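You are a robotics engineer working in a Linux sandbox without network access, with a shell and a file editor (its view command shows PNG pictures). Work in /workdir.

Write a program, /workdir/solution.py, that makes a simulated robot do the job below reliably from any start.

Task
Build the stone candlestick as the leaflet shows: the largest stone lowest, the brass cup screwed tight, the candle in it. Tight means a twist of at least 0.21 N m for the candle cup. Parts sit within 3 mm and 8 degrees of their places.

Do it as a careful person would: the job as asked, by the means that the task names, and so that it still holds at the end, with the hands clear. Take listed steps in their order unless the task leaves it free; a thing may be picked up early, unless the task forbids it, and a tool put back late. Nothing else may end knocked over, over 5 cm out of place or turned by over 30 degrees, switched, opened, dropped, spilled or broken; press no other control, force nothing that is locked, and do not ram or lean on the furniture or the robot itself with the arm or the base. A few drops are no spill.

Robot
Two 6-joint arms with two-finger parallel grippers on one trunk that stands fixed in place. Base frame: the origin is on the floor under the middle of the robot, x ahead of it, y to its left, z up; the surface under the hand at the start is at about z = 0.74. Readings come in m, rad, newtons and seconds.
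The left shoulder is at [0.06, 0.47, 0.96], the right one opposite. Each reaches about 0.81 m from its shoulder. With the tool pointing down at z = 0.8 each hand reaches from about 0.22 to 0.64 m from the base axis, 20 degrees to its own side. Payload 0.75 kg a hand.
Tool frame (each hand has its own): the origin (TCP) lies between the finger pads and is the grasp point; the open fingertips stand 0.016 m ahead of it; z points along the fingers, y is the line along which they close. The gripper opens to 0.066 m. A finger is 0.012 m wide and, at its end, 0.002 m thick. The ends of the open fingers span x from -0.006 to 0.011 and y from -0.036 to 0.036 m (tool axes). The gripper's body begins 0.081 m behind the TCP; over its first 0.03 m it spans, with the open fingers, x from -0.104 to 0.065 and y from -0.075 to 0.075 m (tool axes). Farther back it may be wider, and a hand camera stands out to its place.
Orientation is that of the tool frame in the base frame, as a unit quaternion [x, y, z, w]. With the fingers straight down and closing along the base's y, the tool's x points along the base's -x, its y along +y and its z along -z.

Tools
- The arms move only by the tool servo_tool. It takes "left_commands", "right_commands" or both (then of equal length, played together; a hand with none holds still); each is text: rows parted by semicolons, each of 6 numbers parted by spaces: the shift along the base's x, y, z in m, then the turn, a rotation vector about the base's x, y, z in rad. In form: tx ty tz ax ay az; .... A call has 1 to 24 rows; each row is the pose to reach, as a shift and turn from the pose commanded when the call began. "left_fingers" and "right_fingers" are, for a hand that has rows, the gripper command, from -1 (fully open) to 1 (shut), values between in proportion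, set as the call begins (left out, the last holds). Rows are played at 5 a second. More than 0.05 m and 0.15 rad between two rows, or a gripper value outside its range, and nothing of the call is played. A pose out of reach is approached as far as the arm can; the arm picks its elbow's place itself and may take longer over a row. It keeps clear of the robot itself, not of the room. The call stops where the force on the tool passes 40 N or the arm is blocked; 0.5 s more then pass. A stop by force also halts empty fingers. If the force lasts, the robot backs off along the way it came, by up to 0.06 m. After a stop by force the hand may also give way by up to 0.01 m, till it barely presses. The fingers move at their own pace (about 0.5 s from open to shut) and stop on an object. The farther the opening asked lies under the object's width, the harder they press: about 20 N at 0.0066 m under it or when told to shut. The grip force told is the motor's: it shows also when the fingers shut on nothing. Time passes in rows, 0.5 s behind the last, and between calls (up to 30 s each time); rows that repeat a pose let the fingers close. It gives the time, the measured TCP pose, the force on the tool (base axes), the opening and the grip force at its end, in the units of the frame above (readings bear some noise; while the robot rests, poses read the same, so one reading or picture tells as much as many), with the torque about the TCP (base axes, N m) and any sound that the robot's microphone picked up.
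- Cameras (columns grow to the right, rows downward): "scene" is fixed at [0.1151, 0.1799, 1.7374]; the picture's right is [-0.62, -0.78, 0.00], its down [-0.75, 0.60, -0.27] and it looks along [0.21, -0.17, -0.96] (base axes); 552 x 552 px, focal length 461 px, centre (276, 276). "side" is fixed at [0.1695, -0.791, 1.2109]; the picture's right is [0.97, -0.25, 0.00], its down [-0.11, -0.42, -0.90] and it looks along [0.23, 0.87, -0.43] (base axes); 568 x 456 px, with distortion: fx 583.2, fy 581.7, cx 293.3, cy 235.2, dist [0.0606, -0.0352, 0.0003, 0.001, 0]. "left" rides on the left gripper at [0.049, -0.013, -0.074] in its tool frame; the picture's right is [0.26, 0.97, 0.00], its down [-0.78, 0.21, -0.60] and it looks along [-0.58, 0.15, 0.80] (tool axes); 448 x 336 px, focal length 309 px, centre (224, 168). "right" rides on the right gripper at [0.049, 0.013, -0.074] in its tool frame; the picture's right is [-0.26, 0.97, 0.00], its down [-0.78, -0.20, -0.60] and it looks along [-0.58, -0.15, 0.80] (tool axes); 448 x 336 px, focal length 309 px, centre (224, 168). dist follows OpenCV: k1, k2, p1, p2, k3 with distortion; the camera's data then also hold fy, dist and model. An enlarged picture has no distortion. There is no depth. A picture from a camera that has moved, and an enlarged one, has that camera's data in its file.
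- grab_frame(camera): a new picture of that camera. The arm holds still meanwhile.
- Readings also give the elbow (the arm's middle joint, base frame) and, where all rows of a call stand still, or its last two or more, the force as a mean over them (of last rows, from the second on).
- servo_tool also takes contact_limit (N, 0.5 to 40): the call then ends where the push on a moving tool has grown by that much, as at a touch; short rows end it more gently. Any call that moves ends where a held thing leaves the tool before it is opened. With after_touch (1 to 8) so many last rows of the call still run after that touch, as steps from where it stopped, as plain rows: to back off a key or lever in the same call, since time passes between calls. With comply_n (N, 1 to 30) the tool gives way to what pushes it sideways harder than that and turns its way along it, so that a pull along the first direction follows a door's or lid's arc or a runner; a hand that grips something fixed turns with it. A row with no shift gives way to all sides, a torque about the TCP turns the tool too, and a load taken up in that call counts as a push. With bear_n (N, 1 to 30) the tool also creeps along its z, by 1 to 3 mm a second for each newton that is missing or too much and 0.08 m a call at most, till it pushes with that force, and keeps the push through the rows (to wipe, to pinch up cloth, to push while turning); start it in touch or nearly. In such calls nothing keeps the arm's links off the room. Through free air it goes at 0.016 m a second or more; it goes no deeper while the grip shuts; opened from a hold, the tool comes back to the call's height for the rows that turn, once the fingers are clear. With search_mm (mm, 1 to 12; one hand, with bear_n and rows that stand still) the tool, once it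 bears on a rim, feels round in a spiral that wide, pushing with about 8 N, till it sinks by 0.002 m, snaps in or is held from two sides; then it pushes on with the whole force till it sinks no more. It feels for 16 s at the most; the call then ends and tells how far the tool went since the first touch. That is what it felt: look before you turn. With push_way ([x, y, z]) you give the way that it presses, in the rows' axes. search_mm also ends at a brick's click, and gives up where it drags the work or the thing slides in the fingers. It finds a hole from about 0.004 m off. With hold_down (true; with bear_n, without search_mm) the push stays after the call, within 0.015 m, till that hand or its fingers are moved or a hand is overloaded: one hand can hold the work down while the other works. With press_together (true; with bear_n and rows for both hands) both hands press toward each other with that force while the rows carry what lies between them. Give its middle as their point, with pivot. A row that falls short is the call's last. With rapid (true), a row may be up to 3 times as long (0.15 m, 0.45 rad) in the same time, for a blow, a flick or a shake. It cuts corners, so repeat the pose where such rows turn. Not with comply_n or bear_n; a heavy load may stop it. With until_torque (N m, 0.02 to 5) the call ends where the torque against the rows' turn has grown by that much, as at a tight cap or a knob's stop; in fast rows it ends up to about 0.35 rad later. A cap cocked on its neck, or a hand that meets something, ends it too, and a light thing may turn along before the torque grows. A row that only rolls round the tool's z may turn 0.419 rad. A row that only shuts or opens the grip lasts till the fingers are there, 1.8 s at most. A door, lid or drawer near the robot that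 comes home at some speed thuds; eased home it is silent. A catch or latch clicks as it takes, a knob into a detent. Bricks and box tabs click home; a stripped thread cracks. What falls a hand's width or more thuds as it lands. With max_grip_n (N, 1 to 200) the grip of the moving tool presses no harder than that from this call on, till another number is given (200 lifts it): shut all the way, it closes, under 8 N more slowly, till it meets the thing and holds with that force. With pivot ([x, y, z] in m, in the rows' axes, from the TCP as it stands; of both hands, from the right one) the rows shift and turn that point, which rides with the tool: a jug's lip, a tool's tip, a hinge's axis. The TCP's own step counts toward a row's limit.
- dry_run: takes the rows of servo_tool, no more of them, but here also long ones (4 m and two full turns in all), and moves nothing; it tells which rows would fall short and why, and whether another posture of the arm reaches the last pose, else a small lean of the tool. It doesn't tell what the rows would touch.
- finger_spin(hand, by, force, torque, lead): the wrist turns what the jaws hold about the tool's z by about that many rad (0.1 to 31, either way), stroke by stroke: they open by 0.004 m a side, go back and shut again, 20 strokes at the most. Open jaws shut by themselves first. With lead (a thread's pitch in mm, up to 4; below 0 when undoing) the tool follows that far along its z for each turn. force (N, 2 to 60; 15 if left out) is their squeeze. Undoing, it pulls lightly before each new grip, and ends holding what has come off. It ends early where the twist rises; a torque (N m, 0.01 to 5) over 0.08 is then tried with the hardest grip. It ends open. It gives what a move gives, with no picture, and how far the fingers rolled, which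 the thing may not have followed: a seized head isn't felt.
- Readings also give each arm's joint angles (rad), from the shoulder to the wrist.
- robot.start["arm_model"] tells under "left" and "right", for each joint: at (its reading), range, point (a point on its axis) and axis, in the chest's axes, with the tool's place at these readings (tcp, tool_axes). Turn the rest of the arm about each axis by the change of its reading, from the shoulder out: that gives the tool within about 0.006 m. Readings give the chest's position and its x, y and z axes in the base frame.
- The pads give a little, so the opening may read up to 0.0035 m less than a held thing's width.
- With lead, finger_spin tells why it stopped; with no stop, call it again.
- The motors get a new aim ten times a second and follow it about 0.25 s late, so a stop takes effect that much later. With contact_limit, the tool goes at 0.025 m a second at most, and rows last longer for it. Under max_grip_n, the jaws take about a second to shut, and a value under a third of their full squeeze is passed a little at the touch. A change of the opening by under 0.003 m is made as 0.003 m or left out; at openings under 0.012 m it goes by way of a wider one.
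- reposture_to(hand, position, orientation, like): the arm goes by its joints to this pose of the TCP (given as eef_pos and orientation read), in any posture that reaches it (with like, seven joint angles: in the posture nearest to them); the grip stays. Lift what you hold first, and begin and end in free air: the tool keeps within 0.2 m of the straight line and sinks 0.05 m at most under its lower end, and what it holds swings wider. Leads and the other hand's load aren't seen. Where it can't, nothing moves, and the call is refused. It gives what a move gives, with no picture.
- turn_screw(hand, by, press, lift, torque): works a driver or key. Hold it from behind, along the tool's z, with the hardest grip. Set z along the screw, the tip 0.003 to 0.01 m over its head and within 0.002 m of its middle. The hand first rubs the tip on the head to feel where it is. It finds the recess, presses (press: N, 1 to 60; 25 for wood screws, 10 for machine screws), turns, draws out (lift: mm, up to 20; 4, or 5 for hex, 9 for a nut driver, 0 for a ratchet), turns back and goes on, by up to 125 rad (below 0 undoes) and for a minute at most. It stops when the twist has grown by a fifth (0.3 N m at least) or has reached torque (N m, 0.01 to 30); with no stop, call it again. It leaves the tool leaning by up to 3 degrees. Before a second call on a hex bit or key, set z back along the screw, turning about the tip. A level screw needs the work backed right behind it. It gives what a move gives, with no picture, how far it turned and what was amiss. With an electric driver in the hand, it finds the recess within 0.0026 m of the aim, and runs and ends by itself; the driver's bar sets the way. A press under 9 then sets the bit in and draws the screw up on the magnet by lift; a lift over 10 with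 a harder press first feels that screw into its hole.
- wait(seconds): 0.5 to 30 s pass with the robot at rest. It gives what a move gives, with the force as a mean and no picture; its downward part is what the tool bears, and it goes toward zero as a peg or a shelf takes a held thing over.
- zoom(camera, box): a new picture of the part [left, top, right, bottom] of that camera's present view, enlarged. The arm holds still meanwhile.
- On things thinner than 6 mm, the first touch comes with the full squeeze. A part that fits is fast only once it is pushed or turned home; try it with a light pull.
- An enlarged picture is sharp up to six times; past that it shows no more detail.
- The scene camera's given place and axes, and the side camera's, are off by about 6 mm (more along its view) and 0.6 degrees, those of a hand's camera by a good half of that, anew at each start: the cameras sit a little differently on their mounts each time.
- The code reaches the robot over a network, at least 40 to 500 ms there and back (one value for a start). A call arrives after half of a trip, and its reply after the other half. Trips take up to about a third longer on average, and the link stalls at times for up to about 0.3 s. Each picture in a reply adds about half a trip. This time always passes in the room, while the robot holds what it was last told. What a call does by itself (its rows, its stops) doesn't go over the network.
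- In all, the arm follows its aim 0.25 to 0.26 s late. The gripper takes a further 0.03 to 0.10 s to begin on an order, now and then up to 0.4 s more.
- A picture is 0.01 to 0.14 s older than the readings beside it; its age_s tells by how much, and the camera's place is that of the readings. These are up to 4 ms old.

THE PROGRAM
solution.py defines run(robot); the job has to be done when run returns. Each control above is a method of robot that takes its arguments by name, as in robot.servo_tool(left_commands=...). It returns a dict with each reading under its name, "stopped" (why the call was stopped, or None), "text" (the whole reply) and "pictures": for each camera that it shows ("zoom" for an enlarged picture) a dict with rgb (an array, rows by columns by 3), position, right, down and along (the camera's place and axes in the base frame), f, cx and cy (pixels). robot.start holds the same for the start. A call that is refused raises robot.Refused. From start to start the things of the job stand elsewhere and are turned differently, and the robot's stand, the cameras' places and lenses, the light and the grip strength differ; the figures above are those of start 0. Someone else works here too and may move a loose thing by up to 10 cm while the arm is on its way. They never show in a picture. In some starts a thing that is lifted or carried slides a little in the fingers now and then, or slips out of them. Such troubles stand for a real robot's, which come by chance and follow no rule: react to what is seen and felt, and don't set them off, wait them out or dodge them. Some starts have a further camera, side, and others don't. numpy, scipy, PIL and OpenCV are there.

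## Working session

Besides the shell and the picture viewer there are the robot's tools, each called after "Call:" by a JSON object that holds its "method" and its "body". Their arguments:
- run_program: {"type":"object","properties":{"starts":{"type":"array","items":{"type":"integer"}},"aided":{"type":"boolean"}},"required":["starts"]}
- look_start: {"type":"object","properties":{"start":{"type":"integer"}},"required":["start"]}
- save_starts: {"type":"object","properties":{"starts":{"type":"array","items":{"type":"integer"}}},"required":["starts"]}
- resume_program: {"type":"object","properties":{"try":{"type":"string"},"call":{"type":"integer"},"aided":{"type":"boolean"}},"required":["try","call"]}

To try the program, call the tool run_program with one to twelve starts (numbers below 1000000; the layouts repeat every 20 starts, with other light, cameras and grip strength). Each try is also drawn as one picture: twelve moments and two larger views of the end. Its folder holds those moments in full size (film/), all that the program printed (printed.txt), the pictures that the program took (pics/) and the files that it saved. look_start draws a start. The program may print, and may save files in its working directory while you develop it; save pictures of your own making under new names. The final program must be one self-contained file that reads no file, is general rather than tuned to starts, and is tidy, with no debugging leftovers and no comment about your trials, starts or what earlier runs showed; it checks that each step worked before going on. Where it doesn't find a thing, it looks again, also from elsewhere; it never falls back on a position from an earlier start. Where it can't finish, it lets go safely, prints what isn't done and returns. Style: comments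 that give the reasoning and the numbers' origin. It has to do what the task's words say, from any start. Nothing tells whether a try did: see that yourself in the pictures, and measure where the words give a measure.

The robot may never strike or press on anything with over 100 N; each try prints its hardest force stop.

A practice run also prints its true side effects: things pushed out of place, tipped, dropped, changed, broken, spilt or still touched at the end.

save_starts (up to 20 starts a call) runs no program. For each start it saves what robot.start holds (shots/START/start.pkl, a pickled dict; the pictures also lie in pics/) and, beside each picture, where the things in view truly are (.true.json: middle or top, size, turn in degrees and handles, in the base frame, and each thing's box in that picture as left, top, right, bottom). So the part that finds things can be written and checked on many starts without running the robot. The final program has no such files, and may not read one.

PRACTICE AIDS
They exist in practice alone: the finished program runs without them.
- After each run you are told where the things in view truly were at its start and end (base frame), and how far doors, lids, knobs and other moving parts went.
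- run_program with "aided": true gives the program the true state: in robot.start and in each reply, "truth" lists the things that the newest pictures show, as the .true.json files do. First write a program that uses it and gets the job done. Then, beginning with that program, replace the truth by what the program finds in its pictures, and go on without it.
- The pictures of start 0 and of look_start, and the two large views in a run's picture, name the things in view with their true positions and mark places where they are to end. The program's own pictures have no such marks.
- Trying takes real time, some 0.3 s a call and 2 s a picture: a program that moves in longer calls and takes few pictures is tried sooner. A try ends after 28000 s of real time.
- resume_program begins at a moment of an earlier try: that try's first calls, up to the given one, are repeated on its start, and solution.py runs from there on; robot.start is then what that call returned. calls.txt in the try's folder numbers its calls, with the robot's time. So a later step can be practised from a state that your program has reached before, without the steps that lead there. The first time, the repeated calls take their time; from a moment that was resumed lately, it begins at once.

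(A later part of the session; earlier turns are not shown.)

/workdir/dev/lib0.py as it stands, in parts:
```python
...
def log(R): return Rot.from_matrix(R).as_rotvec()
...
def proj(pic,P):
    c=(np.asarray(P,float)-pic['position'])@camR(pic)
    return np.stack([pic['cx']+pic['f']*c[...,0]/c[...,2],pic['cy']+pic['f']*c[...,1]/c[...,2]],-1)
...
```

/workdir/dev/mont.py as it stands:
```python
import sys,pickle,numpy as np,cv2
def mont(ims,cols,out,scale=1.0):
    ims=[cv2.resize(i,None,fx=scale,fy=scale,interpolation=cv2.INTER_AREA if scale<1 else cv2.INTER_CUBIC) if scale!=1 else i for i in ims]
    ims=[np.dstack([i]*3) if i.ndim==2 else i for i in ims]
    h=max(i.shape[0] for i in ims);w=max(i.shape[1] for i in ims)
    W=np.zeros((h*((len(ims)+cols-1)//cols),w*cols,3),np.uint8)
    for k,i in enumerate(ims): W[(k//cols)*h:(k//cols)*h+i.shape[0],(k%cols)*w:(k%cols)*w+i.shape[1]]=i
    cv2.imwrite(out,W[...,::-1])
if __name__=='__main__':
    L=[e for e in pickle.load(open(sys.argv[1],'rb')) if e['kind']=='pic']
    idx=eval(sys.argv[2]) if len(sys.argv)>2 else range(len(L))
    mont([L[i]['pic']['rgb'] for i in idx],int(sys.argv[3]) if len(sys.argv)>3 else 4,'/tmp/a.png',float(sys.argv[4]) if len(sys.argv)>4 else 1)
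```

View /tmp/a.png

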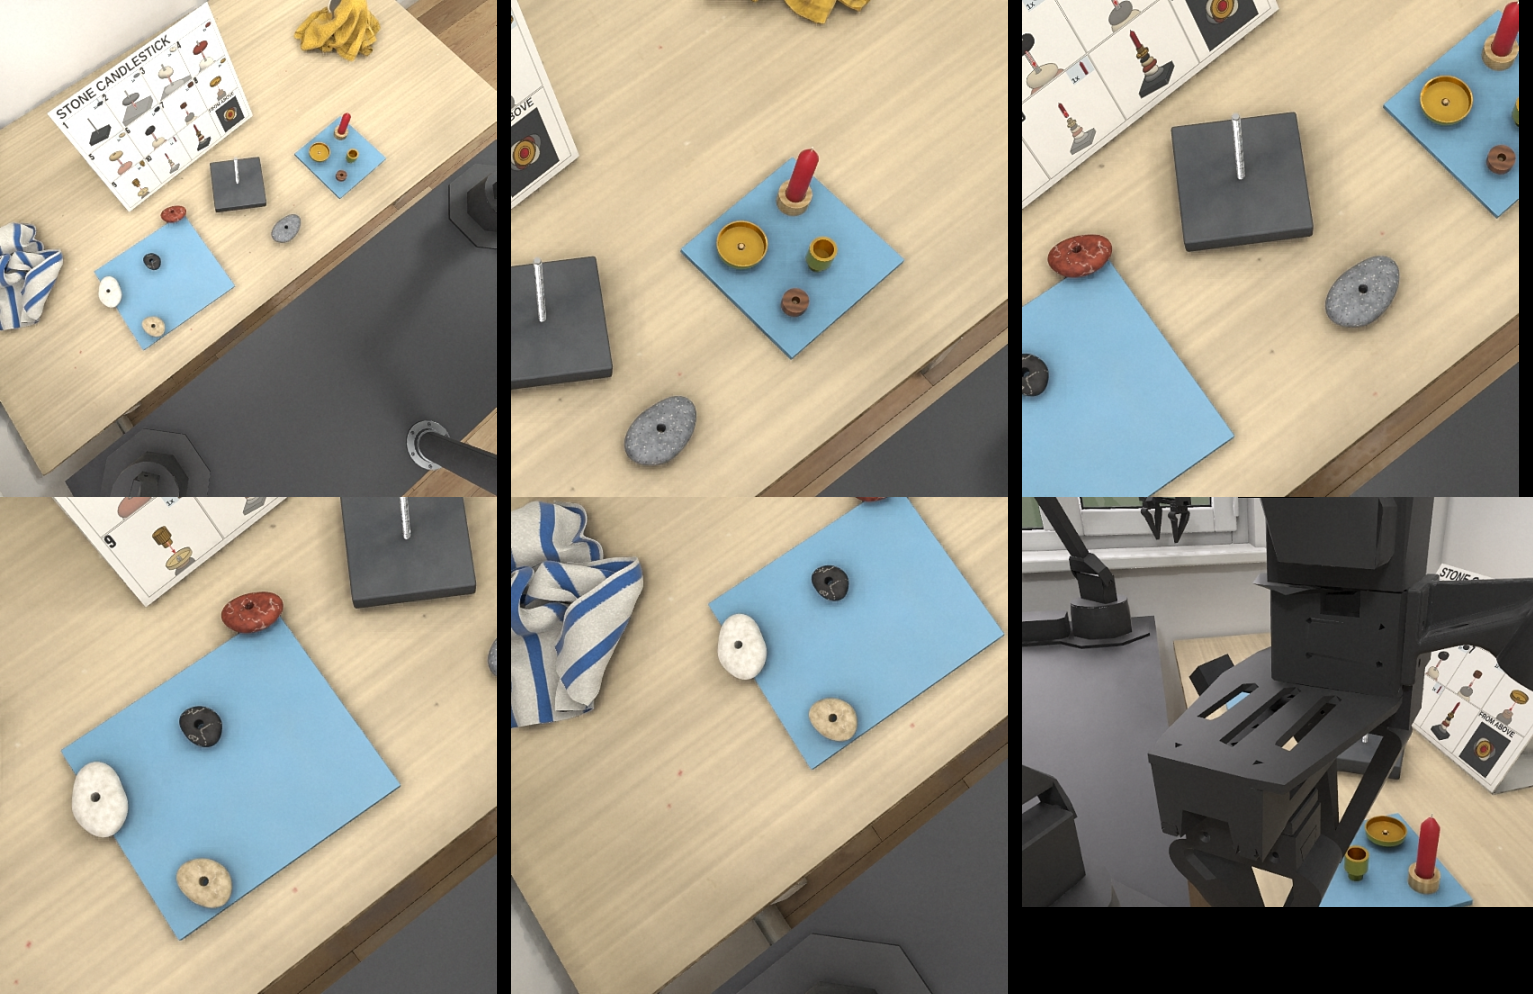

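```bash
cd /workdir && python3 dev/mont.py runs/007_start0/log.pkl "[6,7,8,9,11,13,14,16,18,20,30,31,32,33,34,35]" 4 0.9
```

```text
(no output)
```

View /tmp/a.png

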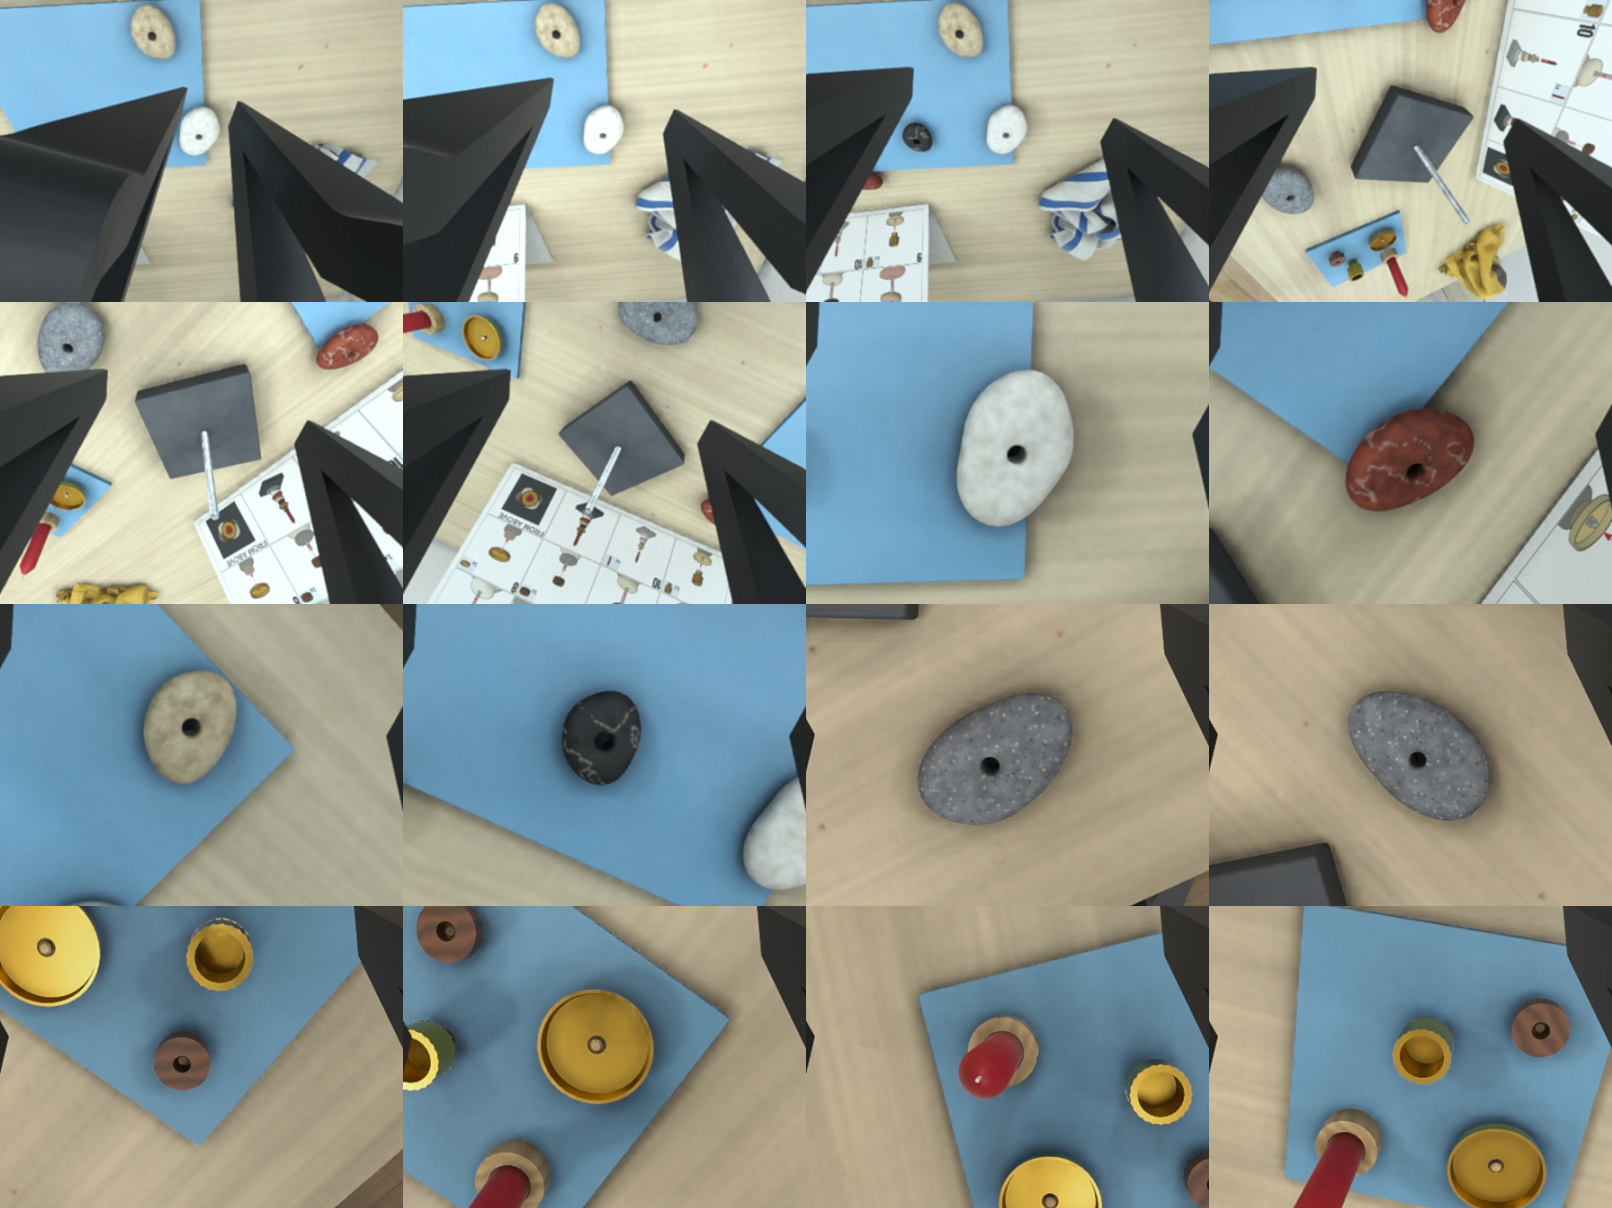

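Call:
{"method": "run_program", "body": {"starts": [10,11,12,13,14,15,16,17,18,19], "aided": true}}

```text
start 10: the program ran to its end; ended at 109 s after 80 calls; force stops 0; side effects: none; picture: runs/008_start10/film.png
truly, at the start (base frame, m): slate plinth middle [0.447, -0.103, 0.816], turned -128.0 degrees; drilled stone middle [0.428, 0.07, 0.757], turned 122.0 degrees; drilled stone middle [0.413, 0.329, 0.759], turned 98.0 degrees; drilled stone middle [0.293, -0.123, 0.75], turned 168.0 degrees; drilled stone middle [0.294, -0.048, 0.749], turned -24.0 degrees; drilled stone middle [0.33, 0.179, 0.757], turned 77.0 degrees; wooden collar middle [0.325, -0.278, 0.761], turned 86.0 degrees; drip dish middle [0.409, -0.289, 0.76], turned 86.0 degrees; candle middle [0.409, -0.374, 0.798], turned 86.0 degrees; candle cup middle [0.319, -0.368, 0.765], turned 86.0 degrees; fittings board middle [0.367, -0.326, 0.752], turned -94.0 degrees; stone board middle [0.335, 0.224, 0.744], turned -103.0 degrees; leaflet middle [0.716, -0.066, 0.873], turned -107.0 degrees
truly, at the end (base frame, m): slate plinth middle [0.447, -0.103, 0.816], turned -128.0 degrees; drilled stone middle [0.428, 0.07, 0.757], turned 122.0 degrees; drilled stone middle [0.413, 0.329, 0.759], turned 98.0 degrees; drilled stone middle [0.293, -0.123, 0.75], turned 168.0 degrees; drilled stone middle [0.294, -0.048, 0.749], turned -24.0 degrees; drilled stone middle [0.33, 0.179, 0.757], turned 77.0 degrees; wooden collar middle [0.325, -0.278, 0.761], turned 86.0 degrees; drip dish middle [0.409, -0.289, 0.76], turned 86.0 degrees; candle middle [0.409, -0.374, 0.798], turned 86.0 degrees; candle cup middle [0.319, -0.368, 0.765], turned 86.0 degrees; fittings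 board middle [0.367, -0.326, 0.752], turned -94.0 degrees

start 11: the program ran to its end; ended at 108 s after 80 calls; force stops 0; side effects: none; picture: runs/008_start11/film.png
truly, at the start (base frame, m): slate plinth middle [0.372, -0.114, 0.816], turned -12.0 degrees; drilled stone middle [0.498, 0.045, 0.753], turned -169.0 degrees; drilled stone middle [0.369, 0.359, 0.751], turned -96.0 degrees; drilled stone middle [0.351, 0.058, 0.758], turned -15.0 degrees; drilled stone middle [0.493, 0.231, 0.749], turned 112.0 degrees; drilled stone middle [0.395, 0.157, 0.757], turned -94.0 degrees; wooden collar middle [0.317, -0.281, 0.761], turned 91.0 degrees; drip dish middle [0.402, -0.285, 0.76], turned 91.0 degrees; candle middle [0.408, -0.37, 0.798], turned 91.0 degrees; candle cup middle [0.363, -0.344, 0.765], turned -99.0 degrees; stone board middle [0.355, 0.173, 0.744], turned -78.0 degrees; fittings board middle [0.362, -0.325, 0.752], turned -89.0 degrees
truly, at the end (base frame, m): slate plinth middle [0.372, -0.114, 0.816], turned -12.0 degrees; drilled stone middle [0.498, 0.045, 0.753], turned -169.0 degrees; drilled stone middle [0.369, 0.359, 0.751], turned -96.0 degrees; drilled stone middle [0.351, 0.058, 0.758], turned -15.0 degrees; drilled stone middle [0.493, 0.231, 0.749], turned 112.0 degrees; drilled stone middle [0.395, 0.157, 0.757], turned -94.0 degrees; wooden collar middle [0.317, -0.281, 0.761], turned 91.0 degrees; drip dish middle [0.402, -0.285, 0.76], turned 91.0 degrees; candle middle [0.408, -0.37, 0.798], turned 91.0 degrees; candle cup middle [0.363, -0.344, 0.765], turned -99.0 degrees; fittings board middle [0.362, -0.325, 0.752], turned -89.0 degrees

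start 12: the program ran to its end; ended at 114 s after 81 calls; force stops 0; side effects: none; picture: runs/008_start12/film.png
truly, at the start (base frame, m): slate plinth middle [0.447, -0.111, 0.816], turned -99.0 degrees; drilled stone middle [0.522, 0.084, 0.757], turned -79.0 degrees; drilled stone middle [0.427, 0.281, 0.759], turned -1.0 degrees; drilled stone middle [0.298, 0.305, 0.758], turned -28.0 degrees; drilled stone middle [0.412, 0.402, 0.749], turned -39.0 degrees; drilled stone middle [0.353, 0.196, 0.757], turned -91.0 degrees; wooden collar middle [0.375, -0.269, 0.761], turned 83.0 degrees; drip dish middle [0.459, -0.283, 0.76], turned 83.0 degrees; candle middle [0.454, -0.368, 0.798], turned 83.0 degrees; candle cup middle [0.377, -0.346, 0.765], turned -147.0 degrees; fittings board middle [0.415, -0.318, 0.752], turned -97.0 degrees; stone board middle [0.385, 0.191, 0.744], turned -84.0 degrees
truly, at the end (base frame, m): slate plinth middle [0.447, -0.111, 0.816], turned -99.0 degrees; drilled stone middle [0.522, 0.084, 0.757], turned -79.0 degrees; drilled stone middle [0.427, 0.281, 0.759], turned -1.0 degrees; drilled stone middle [0.298, 0.305, 0.758], turned -28.0 degrees; drilled stone middle [0.412, 0.402, 0.749], turned -39.0 degrees; drilled stone middle [0.353, 0.196, 0.757], turned -91.0 degrees; wooden collar middle [0.375, -0.269, 0.761], turned 83.0 degrees; drip dish middle [0.459, -0.283, 0.76], turned 83.0 degrees; candle middle [0.454, -0.368, 0.798], turned 83.0 degrees; candle cup middle [0.377, -0.346, 0.765], turned -147.0 degrees

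start 13: the program ran to its end; ended at 130 s after 81 calls; force stops 0; side effects: none; picture: runs/008_start13/film.png
truly, at the start (base frame, m): slate plinth middle [0.513, -0.047, 0.816], turned 48.0 degrees; drilled stone middle [0.558, 0.249, 0.759], turned -3.0 degrees; drilled stone middle [0.449, 0.366, 0.759], turned -112.0 degrees; drilled stone middle [0.344, 0.258, 0.758], turned -160.0 degrees; drilled stone middle [0.362, 0.116, 0.753], turned -135.0 degrees; drilled stone middle [0.47, 0.274, 0.757], turned -77.0 degrees; wooden collar middle [0.401, -0.226, 0.761], turned 100.0 degrees; drip dish middle [0.486, -0.216, 0.76], turned 100.0 degrees; candle middle [0.506, -0.298, 0.798], turned 100.0 degrees; candle cup middle [0.417, -0.315, 0.765], turned 100.0 degrees; stone board middle [0.439, 0.258, 0.744], turned -92.0 degrees; fittings board middle [0.454, -0.262, 0.752], turned -80.0 degrees
truly, at the end (base frame, m): slate plinth middle [0.433, -0.031, 0.816], turned 45.0 degrees; drilled stone middle [0.558, 0.249, 0.759], turned -3.0 degrees; drilled stone middle [0.449, 0.366, 0.759], turned -112.0 degrees; drilled stone middle [0.344, 0.258, 0.758], turned -160.0 degrees; drilled stone middle [0.362, 0.116, 0.753], turned -135.0 degrees; drilled stone middle [0.47, 0.274, 0.757], turned -77.0 degrees; wooden collar middle [0.401, -0.226, 0.761], turned 100.0 degrees; drip dish middle [0.486, -0.216, 0.76], turned 100.0 degrees; candle middle [0.506, -0.298, 0.798], turned 100.0 degrees; candle cup middle [0.417, -0.315, 0.765], turned 100.0 degrees

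start 14: the program ran to its end; ended at 109 s after 79 calls; force stops 0; side effects: none; picture: runs/008_start14/film.png
truly, at the start (base frame, m): slate plinth middle [0.485, 0.002, 0.816], turned 56.0 degrees; drilled stone middle [0.512, 0.167, 0.76], turned -110.0 degrees; drilled stone middle [0.47, 0.342, 0.759], turned -4.0 degrees; drilled stone middle [0.376, 0.161, 0.758], turned 173.0 degrees; drilled stone middle [0.321, 0.317, 0.757], turned -58.0 degrees; drilled stone middle [0.473, 0.255, 0.757], turned 17.0 degrees; wooden collar middle [0.421, -0.231, 0.761], turned 94.0 degrees; drip dish middle [0.506, -0.231, 0.76], turned 94.0 degrees; candle middle [0.517, -0.315, 0.798], turned 94.0 degrees; candle cup middle [0.442, -0.284, 0.765], turned 80.0 degrees; stone board middle [0.423, 0.254, 0.744], turned -87.0 degrees; fittings board middle [0.469, -0.273, 0.752], turned -86.0 degrees
truly, at the end (base frame, m): slate plinth middle [0.485, 0.002, 0.816], turned 56.0 degrees; drilled stone middle [0.512, 0.167, 0.76], turned -110.0 degrees; drilled stone middle [0.47, 0.342, 0.759], turned -4.0 degrees; drilled stone middle [0.376, 0.161, 0.758], turned 173.0 degrees; drilled stone middle [0.321, 0.317, 0.757], turned -58.0 degrees; drilled stone middle [0.473, 0.255, 0.757], turned 17.0 degrees; wooden collar middle [0.421, -0.231, 0.761], turned 94.0 degrees; drip dish middle [0.506, -0.231, 0.76], turned 94.0 degrees; candle middle [0.517, -0.315, 0.798], turned 94.0 degrees; candle cup middle [0.442, -0.284, 0.765], turned 80.0 degrees

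start 15: the program ran to its end; ended at 108 s after 83 calls; force stops 0; side effects: none; picture: runs/008_start15/film.png
truly, at the start (base frame, m): slate plinth middle [0.474, -0.005, 0.816], turned 97.0 degrees; drilled stone middle [0.517, 0.137, 0.752], turned 116.0 degrees; drilled stone middle [0.392, 0.362, 0.757], turned 145.0 degrees; drilled stone middle [0.316, 0.023, 0.75], turned 0.0 degrees; drilled stone middle [0.292, 0.161, 0.757], turned -81.0 degrees; drilled stone middle [0.394, 0.223, 0.757], turned 11.0 degrees; wooden collar middle [0.317, -0.265, 0.761], turned 91.0 degrees; drip dish middle [0.403, -0.269, 0.76], turned 91.0 degrees; candle middle [0.409, -0.354, 0.798], turned 91.0 degrees; candle cup middle [0.319, -0.355, 0.765], turned 91.0 degrees; stone board middle [0.344, 0.227, 0.744], turned -93.0 degrees; fittings board middle [0.363, -0.31, 0.752], turned -89.0 degrees; leaflet middle [0.724, -0.045, 0.873], turned -81.0 degrees
truly, at the end (base frame, m): slate plinth middle [0.474, -0.005, 0.816], turned 97.0 degrees; drilled stone middle [0.517, 0.137, 0.752], turned 116.0 degrees; drilled stone middle [0.392, 0.362, 0.757], turned 145.0 degrees; drilled stone middle [0.316, 0.023, 0.75], turned 0.0 degrees; drilled stone middle [0.292, 0.161, 0.757], turned -81.0 degrees; drilled stone middle [0.394, 0.223, 0.757], turned 11.0 degrees; wooden collar middle [0.317, -0.265, 0.761], turned 91.0 degrees; drip dish middle [0.403, -0.269, 0.76], turned 91.0 degrees; candle middle [0.409, -0.354, 0.798], turned 91.0 degrees; candle cup middle [0.319, -0.355, 0.765], turned 91.0 degrees; fittings board middle [0.363, -0.31, 0.752], turned -89.0 degrees

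start 16: the program ran to its end; ended at 126 s after 82 calls; force stops 0; side effects: none; picture: runs/008_start16/film.png
truly, at the start (base frame, m): slate plinth middle [0.526, 0.001, 0.816], turned 43.0 degrees; drilled stone middle [0.44, 0.168, 0.76], turned -25.0 degrees; drilled stone middle [0.389, 0.377, 0.759], turned 45.0 degrees; drilled stone middle [0.301, 0.144, 0.758], turned -95.0 degrees; drilled stone middle [0.344, 0.058, 0.749], turned -61.0 degrees; drilled stone middle [0.416, 0.266, 0.757], turned 8.0 degrees; wooden collar middle [0.361, -0.229, 0.761], turned 98.0 degrees; drip dish middle [0.446, -0.222, 0.76], turned 98.0 degrees; candle middle [0.463, -0.305, 0.798], turned 98.0 degrees; candle cup middle [0.374, -0.319, 0.765], turned 98.0 degrees; stone board middle [0.366, 0.272, 0.744], turned -96.0 degrees; fittings board middle [0.412, -0.267, 0.752], turned -82.0 degrees
truly, at the end (base frame, m): slate plinth middle [0.526, 0.001, 0.816], turned 43.0 degrees; drilled stone middle [0.44, 0.168, 0.76], turned -25.0 degrees; drilled stone middle [0.389, 0.377, 0.759], turned 45.0 degrees; drilled stone middle [0.301, 0.144, 0.758], turned -95.0 degrees; drilled stone middle [0.344, 0.058, 0.749], turned -61.0 degrees; drilled stone middle [0.416, 0.266, 0.757], turned 8.0 degrees; wooden collar middle [0.361, -0.229, 0.761], turned 98.0 degrees; drip dish middle [0.446, -0.222, 0.76], turned 98.0 degrees; candle middle [0.463, -0.305, 0.798], turned 98.0 degrees; candle cup middle [0.374, -0.319, 0.765], turned 98.0 degrees

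start 17: the program ran to its end; ended at 125 s after 80 calls; force stops 0; side effects: none; picture: runs/008_start17/film.png
truly, at the start (base frame, m): slate plinth middle [0.495, -0.076, 0.816], turned 164.0 degrees; drilled stone middle [0.317, -0.151, 0.752], turned 117.0 degrees; drilled stone middle [0.468, 0.312, 0.759], turned 77.0 degrees; drilled stone middle [0.338, 0.027, 0.75], turned -79.0 degrees; drilled stone middle [0.51, 0.158, 0.755], turned 128.0 degrees; drilled stone middle [0.37, 0.192, 0.757], turned -177.0 degrees; wooden collar middle [0.35, -0.309, 0.761], turned 107.0 degrees; drip dish middle [0.433, -0.288, 0.76], turned 107.0 degrees; candle middle [0.463, -0.368, 0.798], turned 107.0 degrees; candle cup middle [0.396, -0.364, 0.765], turned 65.0 degrees; fittings board middle [0.407, -0.338, 0.752], turned -73.0 degrees; stone board middle [0.401, 0.221, 0.744], turned -110.0 degrees
truly, at the end (base frame, m): slate plinth middle [0.495, -0.076, 0.816], turned 164.0 degrees; drilled stone middle [0.317, -0.151, 0.752], turned 117.0 degrees; drilled stone middle [0.468, 0.312, 0.759], turned 77.0 degrees; drilled stone middle [0.338, 0.027, 0.75], turned -79.0 degrees; drilled stone middle [0.51, 0.158, 0.755], turned 128.0 degrees; drilled stone middle [0.37, 0.192, 0.757], turned -177.0 degrees; wooden collar middle [0.35, -0.309, 0.761], turned 107.0 degrees; drip dish middle [0.433, -0.288, 0.76], turned 107.0 degrees; candle middle [0.463, -0.368, 0.798], turned 107.0 degrees; candle cup middle [0.396, -0.364, 0.765], turned 65.0 degrees; fittings board middle [0.407, -0.338, 0.752], turned -73.0 degrees

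start 18: the program ran to its end; ended at 96 s after 79 calls; force stops 0; side effects: none; picture: runs/008_start18/film.png
truly, at the start (base frame, m): slate plinth middle [0.449, -0.091, 0.816], turned -127.0 degrees; drilled stone middle [0.543, 0.138, 0.76], turned -10.0 degrees; drilled stone middle [0.392, 0.353, 0.757], turned -82.0 degrees; drilled stone middle [0.541, 0.268, 0.758], turned -22.0 degrees; drilled stone middle [0.325, 0.328, 0.757], turned 102.0 degrees; drilled stone middle [0.402, 0.265, 0.757], turned 126.0 degrees; wooden collar middle [0.361, -0.27, 0.761], turned 92.0 degrees; drip dish middle [0.446, -0.273, 0.76], turned 92.0 degrees; candle middle [0.453, -0.358, 0.798], turned 92.0 degrees; candle cup middle [0.382, -0.325, 0.765], turned 110.0 degrees; fittings board middle [0.407, -0.314, 0.752], turned -88.0 degrees; stone board middle [0.447, 0.224, 0.744], turned -81.0 degrees; leaflet middle [0.773, -0.091, 0.873], turned -89.0 degrees
truly, at the end (base frame, m): slate plinth middle [0.449, -0.091, 0.816], turned -127.0 degrees; drilled stone middle [0.543, 0.138, 0.76], turned -10.0 degrees; drilled stone middle [0.392, 0.353, 0.757], turned -82.0 degrees; drilled stone middle [0.541, 0.268, 0.758], turned -22.0 degrees; drilled stone middle [0.325, 0.328, 0.757], turned 102.0 degrees; drilled stone middle [0.402, 0.265, 0.757], turned 126.0 degrees; wooden collar middle [0.361, -0.27, 0.761], turned 92.0 degrees; drip dish middle [0.446, -0.273, 0.76], turned 92.0 degrees; candle middle [0.453, -0.358, 0.798], turned 92.0 degrees; candle cup middle [0.382, -0.325, 0.765], turned 110.0 degrees

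start 19: the program ran to its end; ended at 93 s after 80 calls; force stops 0; side effects: none; picture: runs/008_start19/film.png
truly, at the start (base frame, m): slate plinth middle [0.506, -0.116, 0.816], turned 57.0 degrees; drilled stone middle [0.327, -0.103, 0.752], turned -45.0 degrees; drilled stone middle [0.353, 0.308, 0.759], turned -23.0 degrees; drilled stone middle [0.347, 0.002, 0.75], turned -175.0 degrees; drilled stone middle [0.484, 0.033, 0.749], turned -19.0 degrees; drilled stone middle [0.414, 0.226, 0.757], turned 81.0 degrees; wooden collar middle [0.352, -0.271, 0.761], turned 94.0 degrees; drip dish middle [0.437, -0.27, 0.76], turned 94.0 degrees; candle middle [0.448, -0.354, 0.798], turned 94.0 degrees; candle cup middle [0.378, -0.323, 0.765], turned -50.0 degrees; fittings board middle [0.4, -0.313, 0.752], turned -86.0 degrees; stone board middle [0.41, 0.215, 0.744], turned -90.0 degrees
truly, at the end (base frame, m): slate plinth middle [0.506, -0.116, 0.816], turned 57.0 degrees; drilled stone middle [0.327, -0.103, 0.752], turned -45.0 degrees; drilled stone middle [0.353, 0.308, 0.759], turned -23.0 degrees; drilled stone middle [0.347, 0.002, 0.75], turned -175.0 degrees; drilled stone middle [0.484, 0.033, 0.749], turned -19.0 degrees; drilled stone middle [0.414, 0.226, 0.757], turned 81.0 degrees; wooden collar middle [0.352, -0.271, 0.761], turned 94.0 degrees; drip dish middle [0.437, -0.27, 0.76], turned 94.0 degrees; candle middle [0.448, -0.354, 0.798], turned 94.0 degrees; candle cup middle [0.378, -0.323, 0.765], turned -50.0 degrees
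```

```bash
cd /workdir
cat > dev/v2.py <<'E'
import sys; sys.path.insert(0,'/workdir/dev')
from mont import *
import glob
np.set_printoptions(precision=4,suppress=True,linewidth=200)
def LOG(s): return pickle.load(open(f'runs/00{7 if s<10 else 8}_start{s}/log.pkl','rb'))
st=LOG(3)[0]['start'] if LOG(3)[0]['kind']=='start' else None
for k,v in st['arm_model']['left'].items(): print(k,np.array(v).tolist())
print([k for k in st])
for s in (0,5,9,14): 
    st=LOG(s)[0]['start']; print(st['chest position'],st['chest axes'],st['arm_model']['right']['point'][1],st['arm_model']['right']['axis'][0])
print(LOG(3)[0]['start']['truth'][:3])
ims=[]
for s in range(20):
    e=[e for e in LOG(s) if e.get('tag')=='scene'][0]; ims.append(cv2.resize(e['pic']['rgb'],(330,330),interpolation=cv2.INTER_AREA))
    print(s,np.array(e['pic']['position']),np.array(e['pic']['along']),round(e['pic']['f']),e['pic']['rgb'].shape)
mont(ims,5,'/tmp/a.png')
E
python3 dev/v2.py
```

```text
at [0.89047, 0.2227, 0.0, 1.494, -0.00017, 1.4371, 0.8889]
range [[-3.05433, 3.05433], [-1.81514, 1.22173], [0.0, 0.0], [0.03491, 3.10669], [-3.05433, 3.05433], [-1.8326, 2.19911], [-3.05433, 3.05433]]
point [[0.06, 0.47, -0.048], [0.06, 0.47, 0.0], [0.06, 0.47, 0.0], [0.1382, 0.3734, 0.2794], [0.2627, 0.2195, 0.2504], [0.3249, 0.1426, 0.2358], [0.3242, 0.1436, 0.1311]]
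axis [[0.0, 0.0, -1.0], [0.7773, 0.6291, 0.0], [0.0, 0.0, 0.0], [0.7773, 0.6291, 0.0], [-0.6224, 0.7691, 0.1454], [0.7773, 0.6291, 0.0002], [0.0076, -0.0096, 0.9999]]
slides [False, False, False, False, False, False, False]
tcp [0.3235, 0.1446, 0.0361]
tool_axes [[-1.0, 0.0007, 0.0068], [0.0008, 1.0, 0.0096], [-0.0068, 0.0096, -0.9999]]
['stopped', 'text', 'time_s', 'left_eef_pos', 'left_orientation', 'left_contact_force', 'left_ft_torque', 'left_finger_gap', 'left_gripper_force', 'left_joint angles', 'left_elbow', 'right_eef_pos', 'right_orientation', 'right_contact_force', 'right_ft_torque', 'right_finger_gap', 'right_gripper_force', 'right_joint angles', 'right_elbow', 'chest position', 'chest axes', 'truth', 'arm_model']
[0.0, -0.0002, 0.9599] [[1.0, 0.0, 0.0], [0.0, 1.0, 0.0], [0.0, 0.0, 1.0]] [0.06, -0.47, 0.0] [0.0, 0.0, 1.0]
[0.0001, 0.0002, 0.96] [[1.0, 0.0, 0.0], [0.0, 1.0, 0.0], [0.0, 0.0, 1.0]] [0.06, -0.47, 0.0] [0.0, 0.0, 1.0]
[0.0002, -0.0, 0.96] [[1.0, 0.0, 0.0], [0.0, 1.0, 0.0], [0.0, 0.0, 1.0]] [0.06, -0.47, 0.0] [0.0, 0.0, 1.0]
[0.0001, -0.0001, 0.96] [[1.0, 0.0, 0.0], [0.0, 1.0, 0.0], [0.0, 0.0, 1.0]] [0.06, -0.47, 0.0] [0.0, 0.0, 1.0]
[{'name': 'slate plinth', 'centre': [0.476, -0.011, 0.816], 'size': [0.13, 0.13, 0.152], 'yaw': 1.0, 'tilt': 0, 'foot_top_z': [0.74, 0.892]}, {'name': 'drilled stone', 'centre': [0.477, 0.128, 0.76], 'size': [0.086, 0.055, 0.024], 'yaw': 108.0, 'tilt': 0, 'foot_top_z': [0.748, 0.772]}, {'name': 'drilled stone', 'centre': [0.363, 0.384, 0.757], 'size': [0.075, 0.052, 0.022], 'yaw': 95.0, 'tilt': 16, 'foot_top_z': [0.736, 0.778]}]
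0 [0.1151 0.1799 1.7374] [ 0.2116 -0.1676 -0.9629] 461 (552, 552, 3)
1 [0.5164 0.4472 1.7678] [-0.1108 -0.3146 -0.9427] 515 (552, 552, 3)
2 [0.2133 0.3331 1.8077] [ 0.1834 -0.23   -0.9557] 592 (552, 552, 3)
3 [0.605  0.1296 1.7678] [-0.2705 -0.0701 -0.9602] 509 (552, 552, 3)
4 [0.8735 0.4987 1.3558] [-0.5751 -0.5772 -0.5797] 468 (552, 552, 3)
5 [-0.0046  0.2355  2.0847] [ 0.3082 -0.1536 -0.9388] 710 (552, 552, 3)
6 [0.5222 0.1905 1.7316] [-0.2011 -0.258  -0.945 ] 468 (552, 552, 3)
7 [0.6187 0.2599 1.7612] [-0.2552 -0.1062 -0.961 ] 473 (552, 552, 3)
8 [0.5739 0.0998 1.7929] [-0.2631 -0.0723 -0.9621] 501 (552, 552, 3)
9 [0.0998 0.4302 2.0481] [ 0.197  -0.249  -0.9482] 758 (552, 552, 3)
10 [-0.1185 -0.007   2.0662] [ 0.3803  0.0068 -0.9248] 758 (552, 552, 3)
11 [0.45   0.2645 1.7628] [-0.1394 -0.2887 -0.9472] 520 (552, 552, 3)
12 [ 0.59   -0.0247  1.7878] [-0.208   0.0831 -0.9746] 541 (552, 552, 3)
13 [0.5532 0.1953 1.8067] [-0.1675 -0.0849 -0.9822] 499 (552, 552, 3)
14 [0.3722 0.3908 1.7846] [ 0.0863 -0.3177 -0.9443] 558 (552, 552, 3)
15 [ 0.1905 -0.1708  1.7659] [ 0.1247  0.0928 -0.9878] 424 (552, 552, 3)
16 [0.6856 0.3982 2.0354] [-0.2934 -0.2962 -0.9089] 671 (552, 552, 3)
17 [0.2438 0.0942 1.7984] [ 0.1296 -0.1826 -0.9746] 514 (552, 552, 3)
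18 [0.0152 0.2824 2.0764] [ 0.2372 -0.2222 -0.9457] 678 (552, 552, 3)
19 [0.1661 0.19   1.7353] [ 0.1331 -0.2416 -0.9612] 511 (552, 552, 3)
```

View /tmp/a.png

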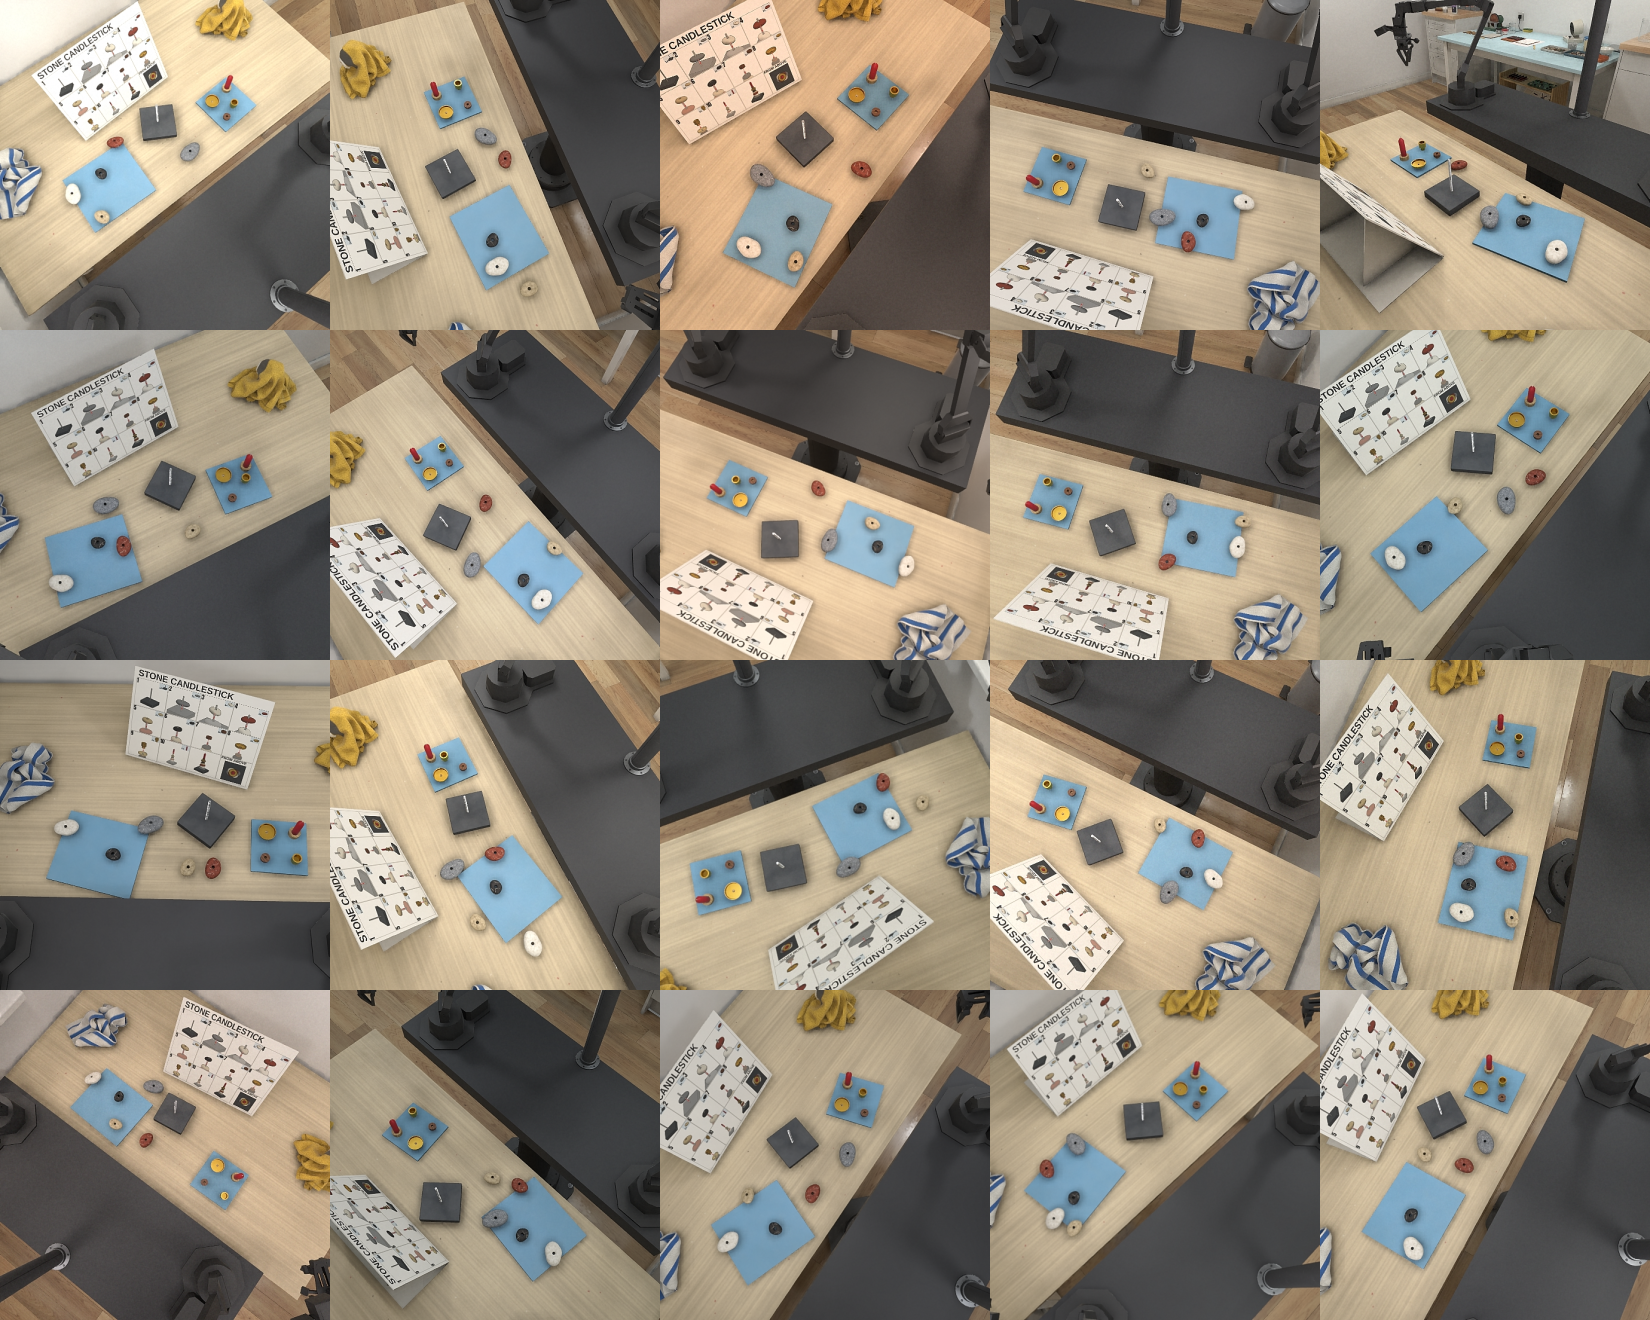

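```bash
cd /workdir && cat > dev/data.py <<'E'
import sys,pickle,numpy as np,cv2
sys.path.insert(0,'/workdir/dev'); sys.path.insert(0,'/workdir')
from mont import mont
np.set_printoptions(precision=2,suppress=True,linewidth=200)
def LOG(s): return pickle.load(open(f'/workdir/runs/00{7 if s<10 else 8}_start{s}/log.pkl','rb'))
def short(t):
    n=t['name']
    if n=='drilled stone': return {86:'grey',75:'white',66:'red',56:'tan',46:'black'}[round(max(t['size'])*1000)]
    return {'slate plinth':'plinth','wooden collar':'collar','drip dish':'dish','candle cup':'cup','candle':'candle'}.get(n,n)
def truth(e): return {short(t):t for t in e['truth']}
E
cat > dev/v3.py <<'E'
from data import *
from lib0 import proj
from collections import defaultdict
C=defaultdict(list)
for s in range(20):
    L=LOG(s); tabs=[]
    for e in L:
        if e.get('tag')!='tile': continue
        pic=e['pic']; im=np.log(pic['rgb'].astype(float)+8)
        g=np.stack(np.meshgrid(np.arange(.27,.56,.005),np.arange(-.5,.55,.005),[.74]),-1).reshape(-1,3); uv=proj(pic,g).astype(int); ok=((uv>=0)&(uv<552)).all(1); px=im[uv[ok,1],uv[ok,0]]
        wood=px[(px[:,0]-px[:,2]>0.08)&(px.mean(1)>np.percentile(px.mean(1),60)-0.4)]; tab=np.median(wood,0); tabs.append(tab)
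        blue=px[px[:,0]-px[:,2]<-0.1]
        if len(blue)>300: C['blue'].append(np.median(blue,0)-tab)
        for k,t in truth(e).items():
            if k in('leaflet','stone board','fittings board'): continue
            c=np.array(t['centre']); r=min(t['size'][:2])*0.33; a=np.linspace(0,6.28,40); 
            z={'plinth':.766,'candle':.81}.get(k,t['foot_top_z'][1]-0.004)
            P=np.c_[c[0]+r*np.cos(a),c[1]+r*np.sin(a),z+0*a]
            uv=proj(pic,P).astype(int)
            if not((uv>=0)&(uv<552)).all(): continue
            C[k].append(np.median(im[uv[:,1],uv[:,0]],0)-tab)
    if s<6: print(s,np.exp(tabs).round())
M=np.array([[1/3,1/3,1/3],[1,-1,0],[0,1,-1]])
for k,v in C.items():
    v=np.array(v)@M.T; print(k,len(v),np.median(v,0),np.percentile(v,5,0),np.percentile(v,95,0))
E
python3 dev/v3.py
```

```text
0 [[231. 210. 174.]
 [229. 208. 173.]
 [227. 206. 172.]
 [223. 202. 169.]]
1 [[192. 175. 146.]
 [196. 178. 149.]
 [202. 184. 155.]
 [200. 182. 153.]]
2 [[221. 179. 138.]
 [219. 177. 137.]
 [218. 176. 136.]
 [217. 176. 136.]]
3 [[187. 169. 143.]
 [184. 166. 140.]
 [186. 168. 143.]
 [186. 168. 141.]]
4 [[194. 174. 145.]
 [193. 174. 144.]
 [192. 173. 143.]
 [192. 173. 144.]]
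5 [[182. 168. 144.]
 [183. 169. 145.]
 [189. 175. 150.]
 [186. 172. 148.]]
blue 80 [-0.1  -0.37 -0.31] [-0.21 -0.38 -0.32] [-0.06 -0.35 -0.3 ]
grey 44 [-0.27 -0.1  -0.19] [-0.34 -0.21 -0.22] [-0.21 -0.06 -0.1 ]
collar 42 [-0.59 -0.02 -0.04] [-0.81 -0.38 -0.33] [-0.25  0.23  0.08]
dish 39 [-0.33  0.13  0.67] [-0.53 -0.36 -0.14] [-0.14  0.16  0.73]
candle 30 [-0.9   0.98 -0.26] [-1.03 -0.37 -0.3 ] [-0.13  1.11 -0.09]
cup 34 [-0.67 -0.09  0.28] [-1.87 -0.38 -0.32] [-0.2   0.53  1.23]
plinth 37 [-0.65 -0.1  -0.19] [-0.71 -0.12 -0.2 ] [-0.63 -0.09 -0.18]
red 45 [-0.68  0.47 -0.  ] [-0.73  0.06 -0.04] [-0.35  0.49  0.02]
white 37 [ 0.16 -0.06 -0.11] [-0.02 -0.07 -0.12] [ 0.22 -0.02 -0.02]
tan 42 [-0.11  0.01  0.03] [-0.23 -0.09 -0.15] [-0.02  0.02  0.05]
black 47 [-0.98 -0.08 -0.17] [-1.08 -0.35 -0.32] [-0.25 -0.05 -0.14]
```

```bash
cd /workdir && cat > dev/v4.py <<'E'
from data import *
np.set_printoptions(precision=7)
L=LOG(3); st=L[0]['start'] if L[0]['kind']=='start' else [e for e in L if e['kind']=='start'][0]['start']
print(st['left_eef_pos'],st['left_orientation'],st['left_finger_gap'])
for e in [e for e in L if e.get('tag')=='plinth'][:3]:
    p=e['pic']; print({k:v for k,v in p.items() if k!='rgb'}); print(e['R'].T@(np.array(p['position'])-e['p']), e['R'].T@np.array(p['along']))
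print([e for e in L if e['kind']=='move'][5]['text'])
for s in range(20):
    for side in ('left','right'):
        e=[e for e in LOG(s) if e.get('tag')=='plinth' and e['side']==side][0]; p=e['pic']
        if s%3==0: print(s,side,np.round(e['R'].T@(np.array(p['position'])-e['p'])*1000,1), np.round(e['R'].T@np.array(p['along']),3),round(p['f'],1),p['rgb'].shape)
E
python3 dev/v4.py
```

```text
[0.3234, 0.1444, 0.996] [0.0, 1.0, 0.005, -0.003] 0.066
{'position': array([0.5219, 0.202 , 1.0302]), 'right': array([ 0.9419, -0.3261,  0.0805]), 'down': array([-0.2981, -0.7012,  0.6477]), 'along': array([-0.1547, -0.634 , -0.7577]), 'f': 308.9, 'cx': 224.0, 'cy': 168.0, 'age_s': 0.035}
[ 0.0492652 -0.0128643 -0.0741425] [-0.5774055  0.1509596  0.8023786]
{'position': array([0.3237, 0.1269, 1.0075]), 'right': array([0.8751, 0.3561, 0.3275]), 'down': array([ 0.1127, -0.8083,  0.5779]), 'along': array([ 0.4706, -0.4688, -0.7475]), 'f': 308.9, 'cx': 224.0, 'cy': 168.0, 'age_s': 0.024}
[ 0.0496124 -0.0128059 -0.0741816] [-0.576784   0.1510933  0.8027982]
{'position': array([0.3184, 0.0643, 1.0569]), 'right': array([ 0.2343,  0.9683, -0.0868]), 'down': array([ 0.8045, -0.143 ,  0.5764]), 'along': array([ 0.5457, -0.2049, -0.8125]), 'f': 308.9, 'cx': 224.0, 'cy': 168.0, 'age_s': 0.023}
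[ 0.0488126 -0.0120527 -0.0746155] [-0.5758609  0.1518996  0.803268 ]
time_s: 12.7
left_eef_pos: [0.2988, 0.3554, 0.9995]
left_orientation: [0.146, 0.989, 0.002, 0.0]
left_contact_force: [-6.1, 3.7, -2.2]
left_mean force: [-6.76, 4.35, -2.52]
left_ft_torque: [0.09, 0.36, -0.02]
left_finger_gap: 0.0168
left_gripper_force: 0.1
left_joint angles: [0.45, -0.286, 0.0, 2.077, -0.003, 1.353, 0.155]
left_elbow: [0.0351, 0.4822, 1.2651]
right_eef_pos: [0.2359, -0.6196, 1.0333]
right_orientation: [0.342, 0.94, 0.004, 0.004]
right_contact_force: [-4.2, 5.1, -2.5]
right_mean force: [-4.8, 5.55, -3.34]
right_ft_torque: [0.2, 0.16, 0.0]
right_finger_gap: 0.066
right_gripper_force: 0.0
right_joint angles: [-0.714, -0.424, 0.0, 2.077, 0.01, 1.484, -0.017]
right_elbow: [0.008, -0.425, 1.258]
left joints allow a turn about the tool's z of: [3.142, -2.793]
chest position: [0.0, -0.0, 0.9601]
chest axes: [[1.0, 0.0, 0.0], [0.0, 1.0, 0.0], [0.0, 0.0, 1.0]]
0 left [ 47.4 -12.1 -74.1] [-0.579  0.151  0.801] 308.9 (336, 448, 3)
0 right [ 47.9  14.2 -74.1] [-0.576 -0.154  0.803] 308.9 (336, 448, 3)
3 left [ 49.3 -12.9 -74.1] [-0.577  0.151  0.802] 308.9 (336, 448, 3)
3 right [ 49.2  13.  -73.9] [-0.577 -0.155  0.802] 308.9 (336, 448, 3)
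6 left [ 48.  -12.5 -73.6] [-0.578  0.151  0.802] 308.9 (336, 448, 3)
6 right [ 47.5  14.8 -73.9] [-0.577 -0.149  0.803] 308.9 (336, 448, 3)
9 left [ 48.2 -12.  -73.4] [-0.58   0.154  0.8  ] 308.9 (336, 448, 3)
9 right [ 48.6  14.8 -73.8] [-0.578 -0.153  0.801] 308.9 (336, 448, 3)
12 left [ 48.8 -11.8 -73.8] [-0.576  0.152  0.803] 308.9 (336, 448, 3)
12 right [ 49.2  12.1 -74. ] [-0.578 -0.154  0.801] 308.9 (336, 448, 3)
15 left [ 47.2 -12.7 -74. ] [-0.577  0.154  0.803] 308.9 (336, 448, 3)
15 right [ 48.3  13.7 -73.3] [-0.579 -0.154  0.801] 308.9 (336, 448, 3)
18 left [ 48.2 -12.4 -74. ] [-0.576  0.153  0.803] 308.9 (336, 448, 3)
18 right [ 48.2  13.3 -74.1] [-0.578 -0.152  0.802] 308.9 (336, 448, 3)
```

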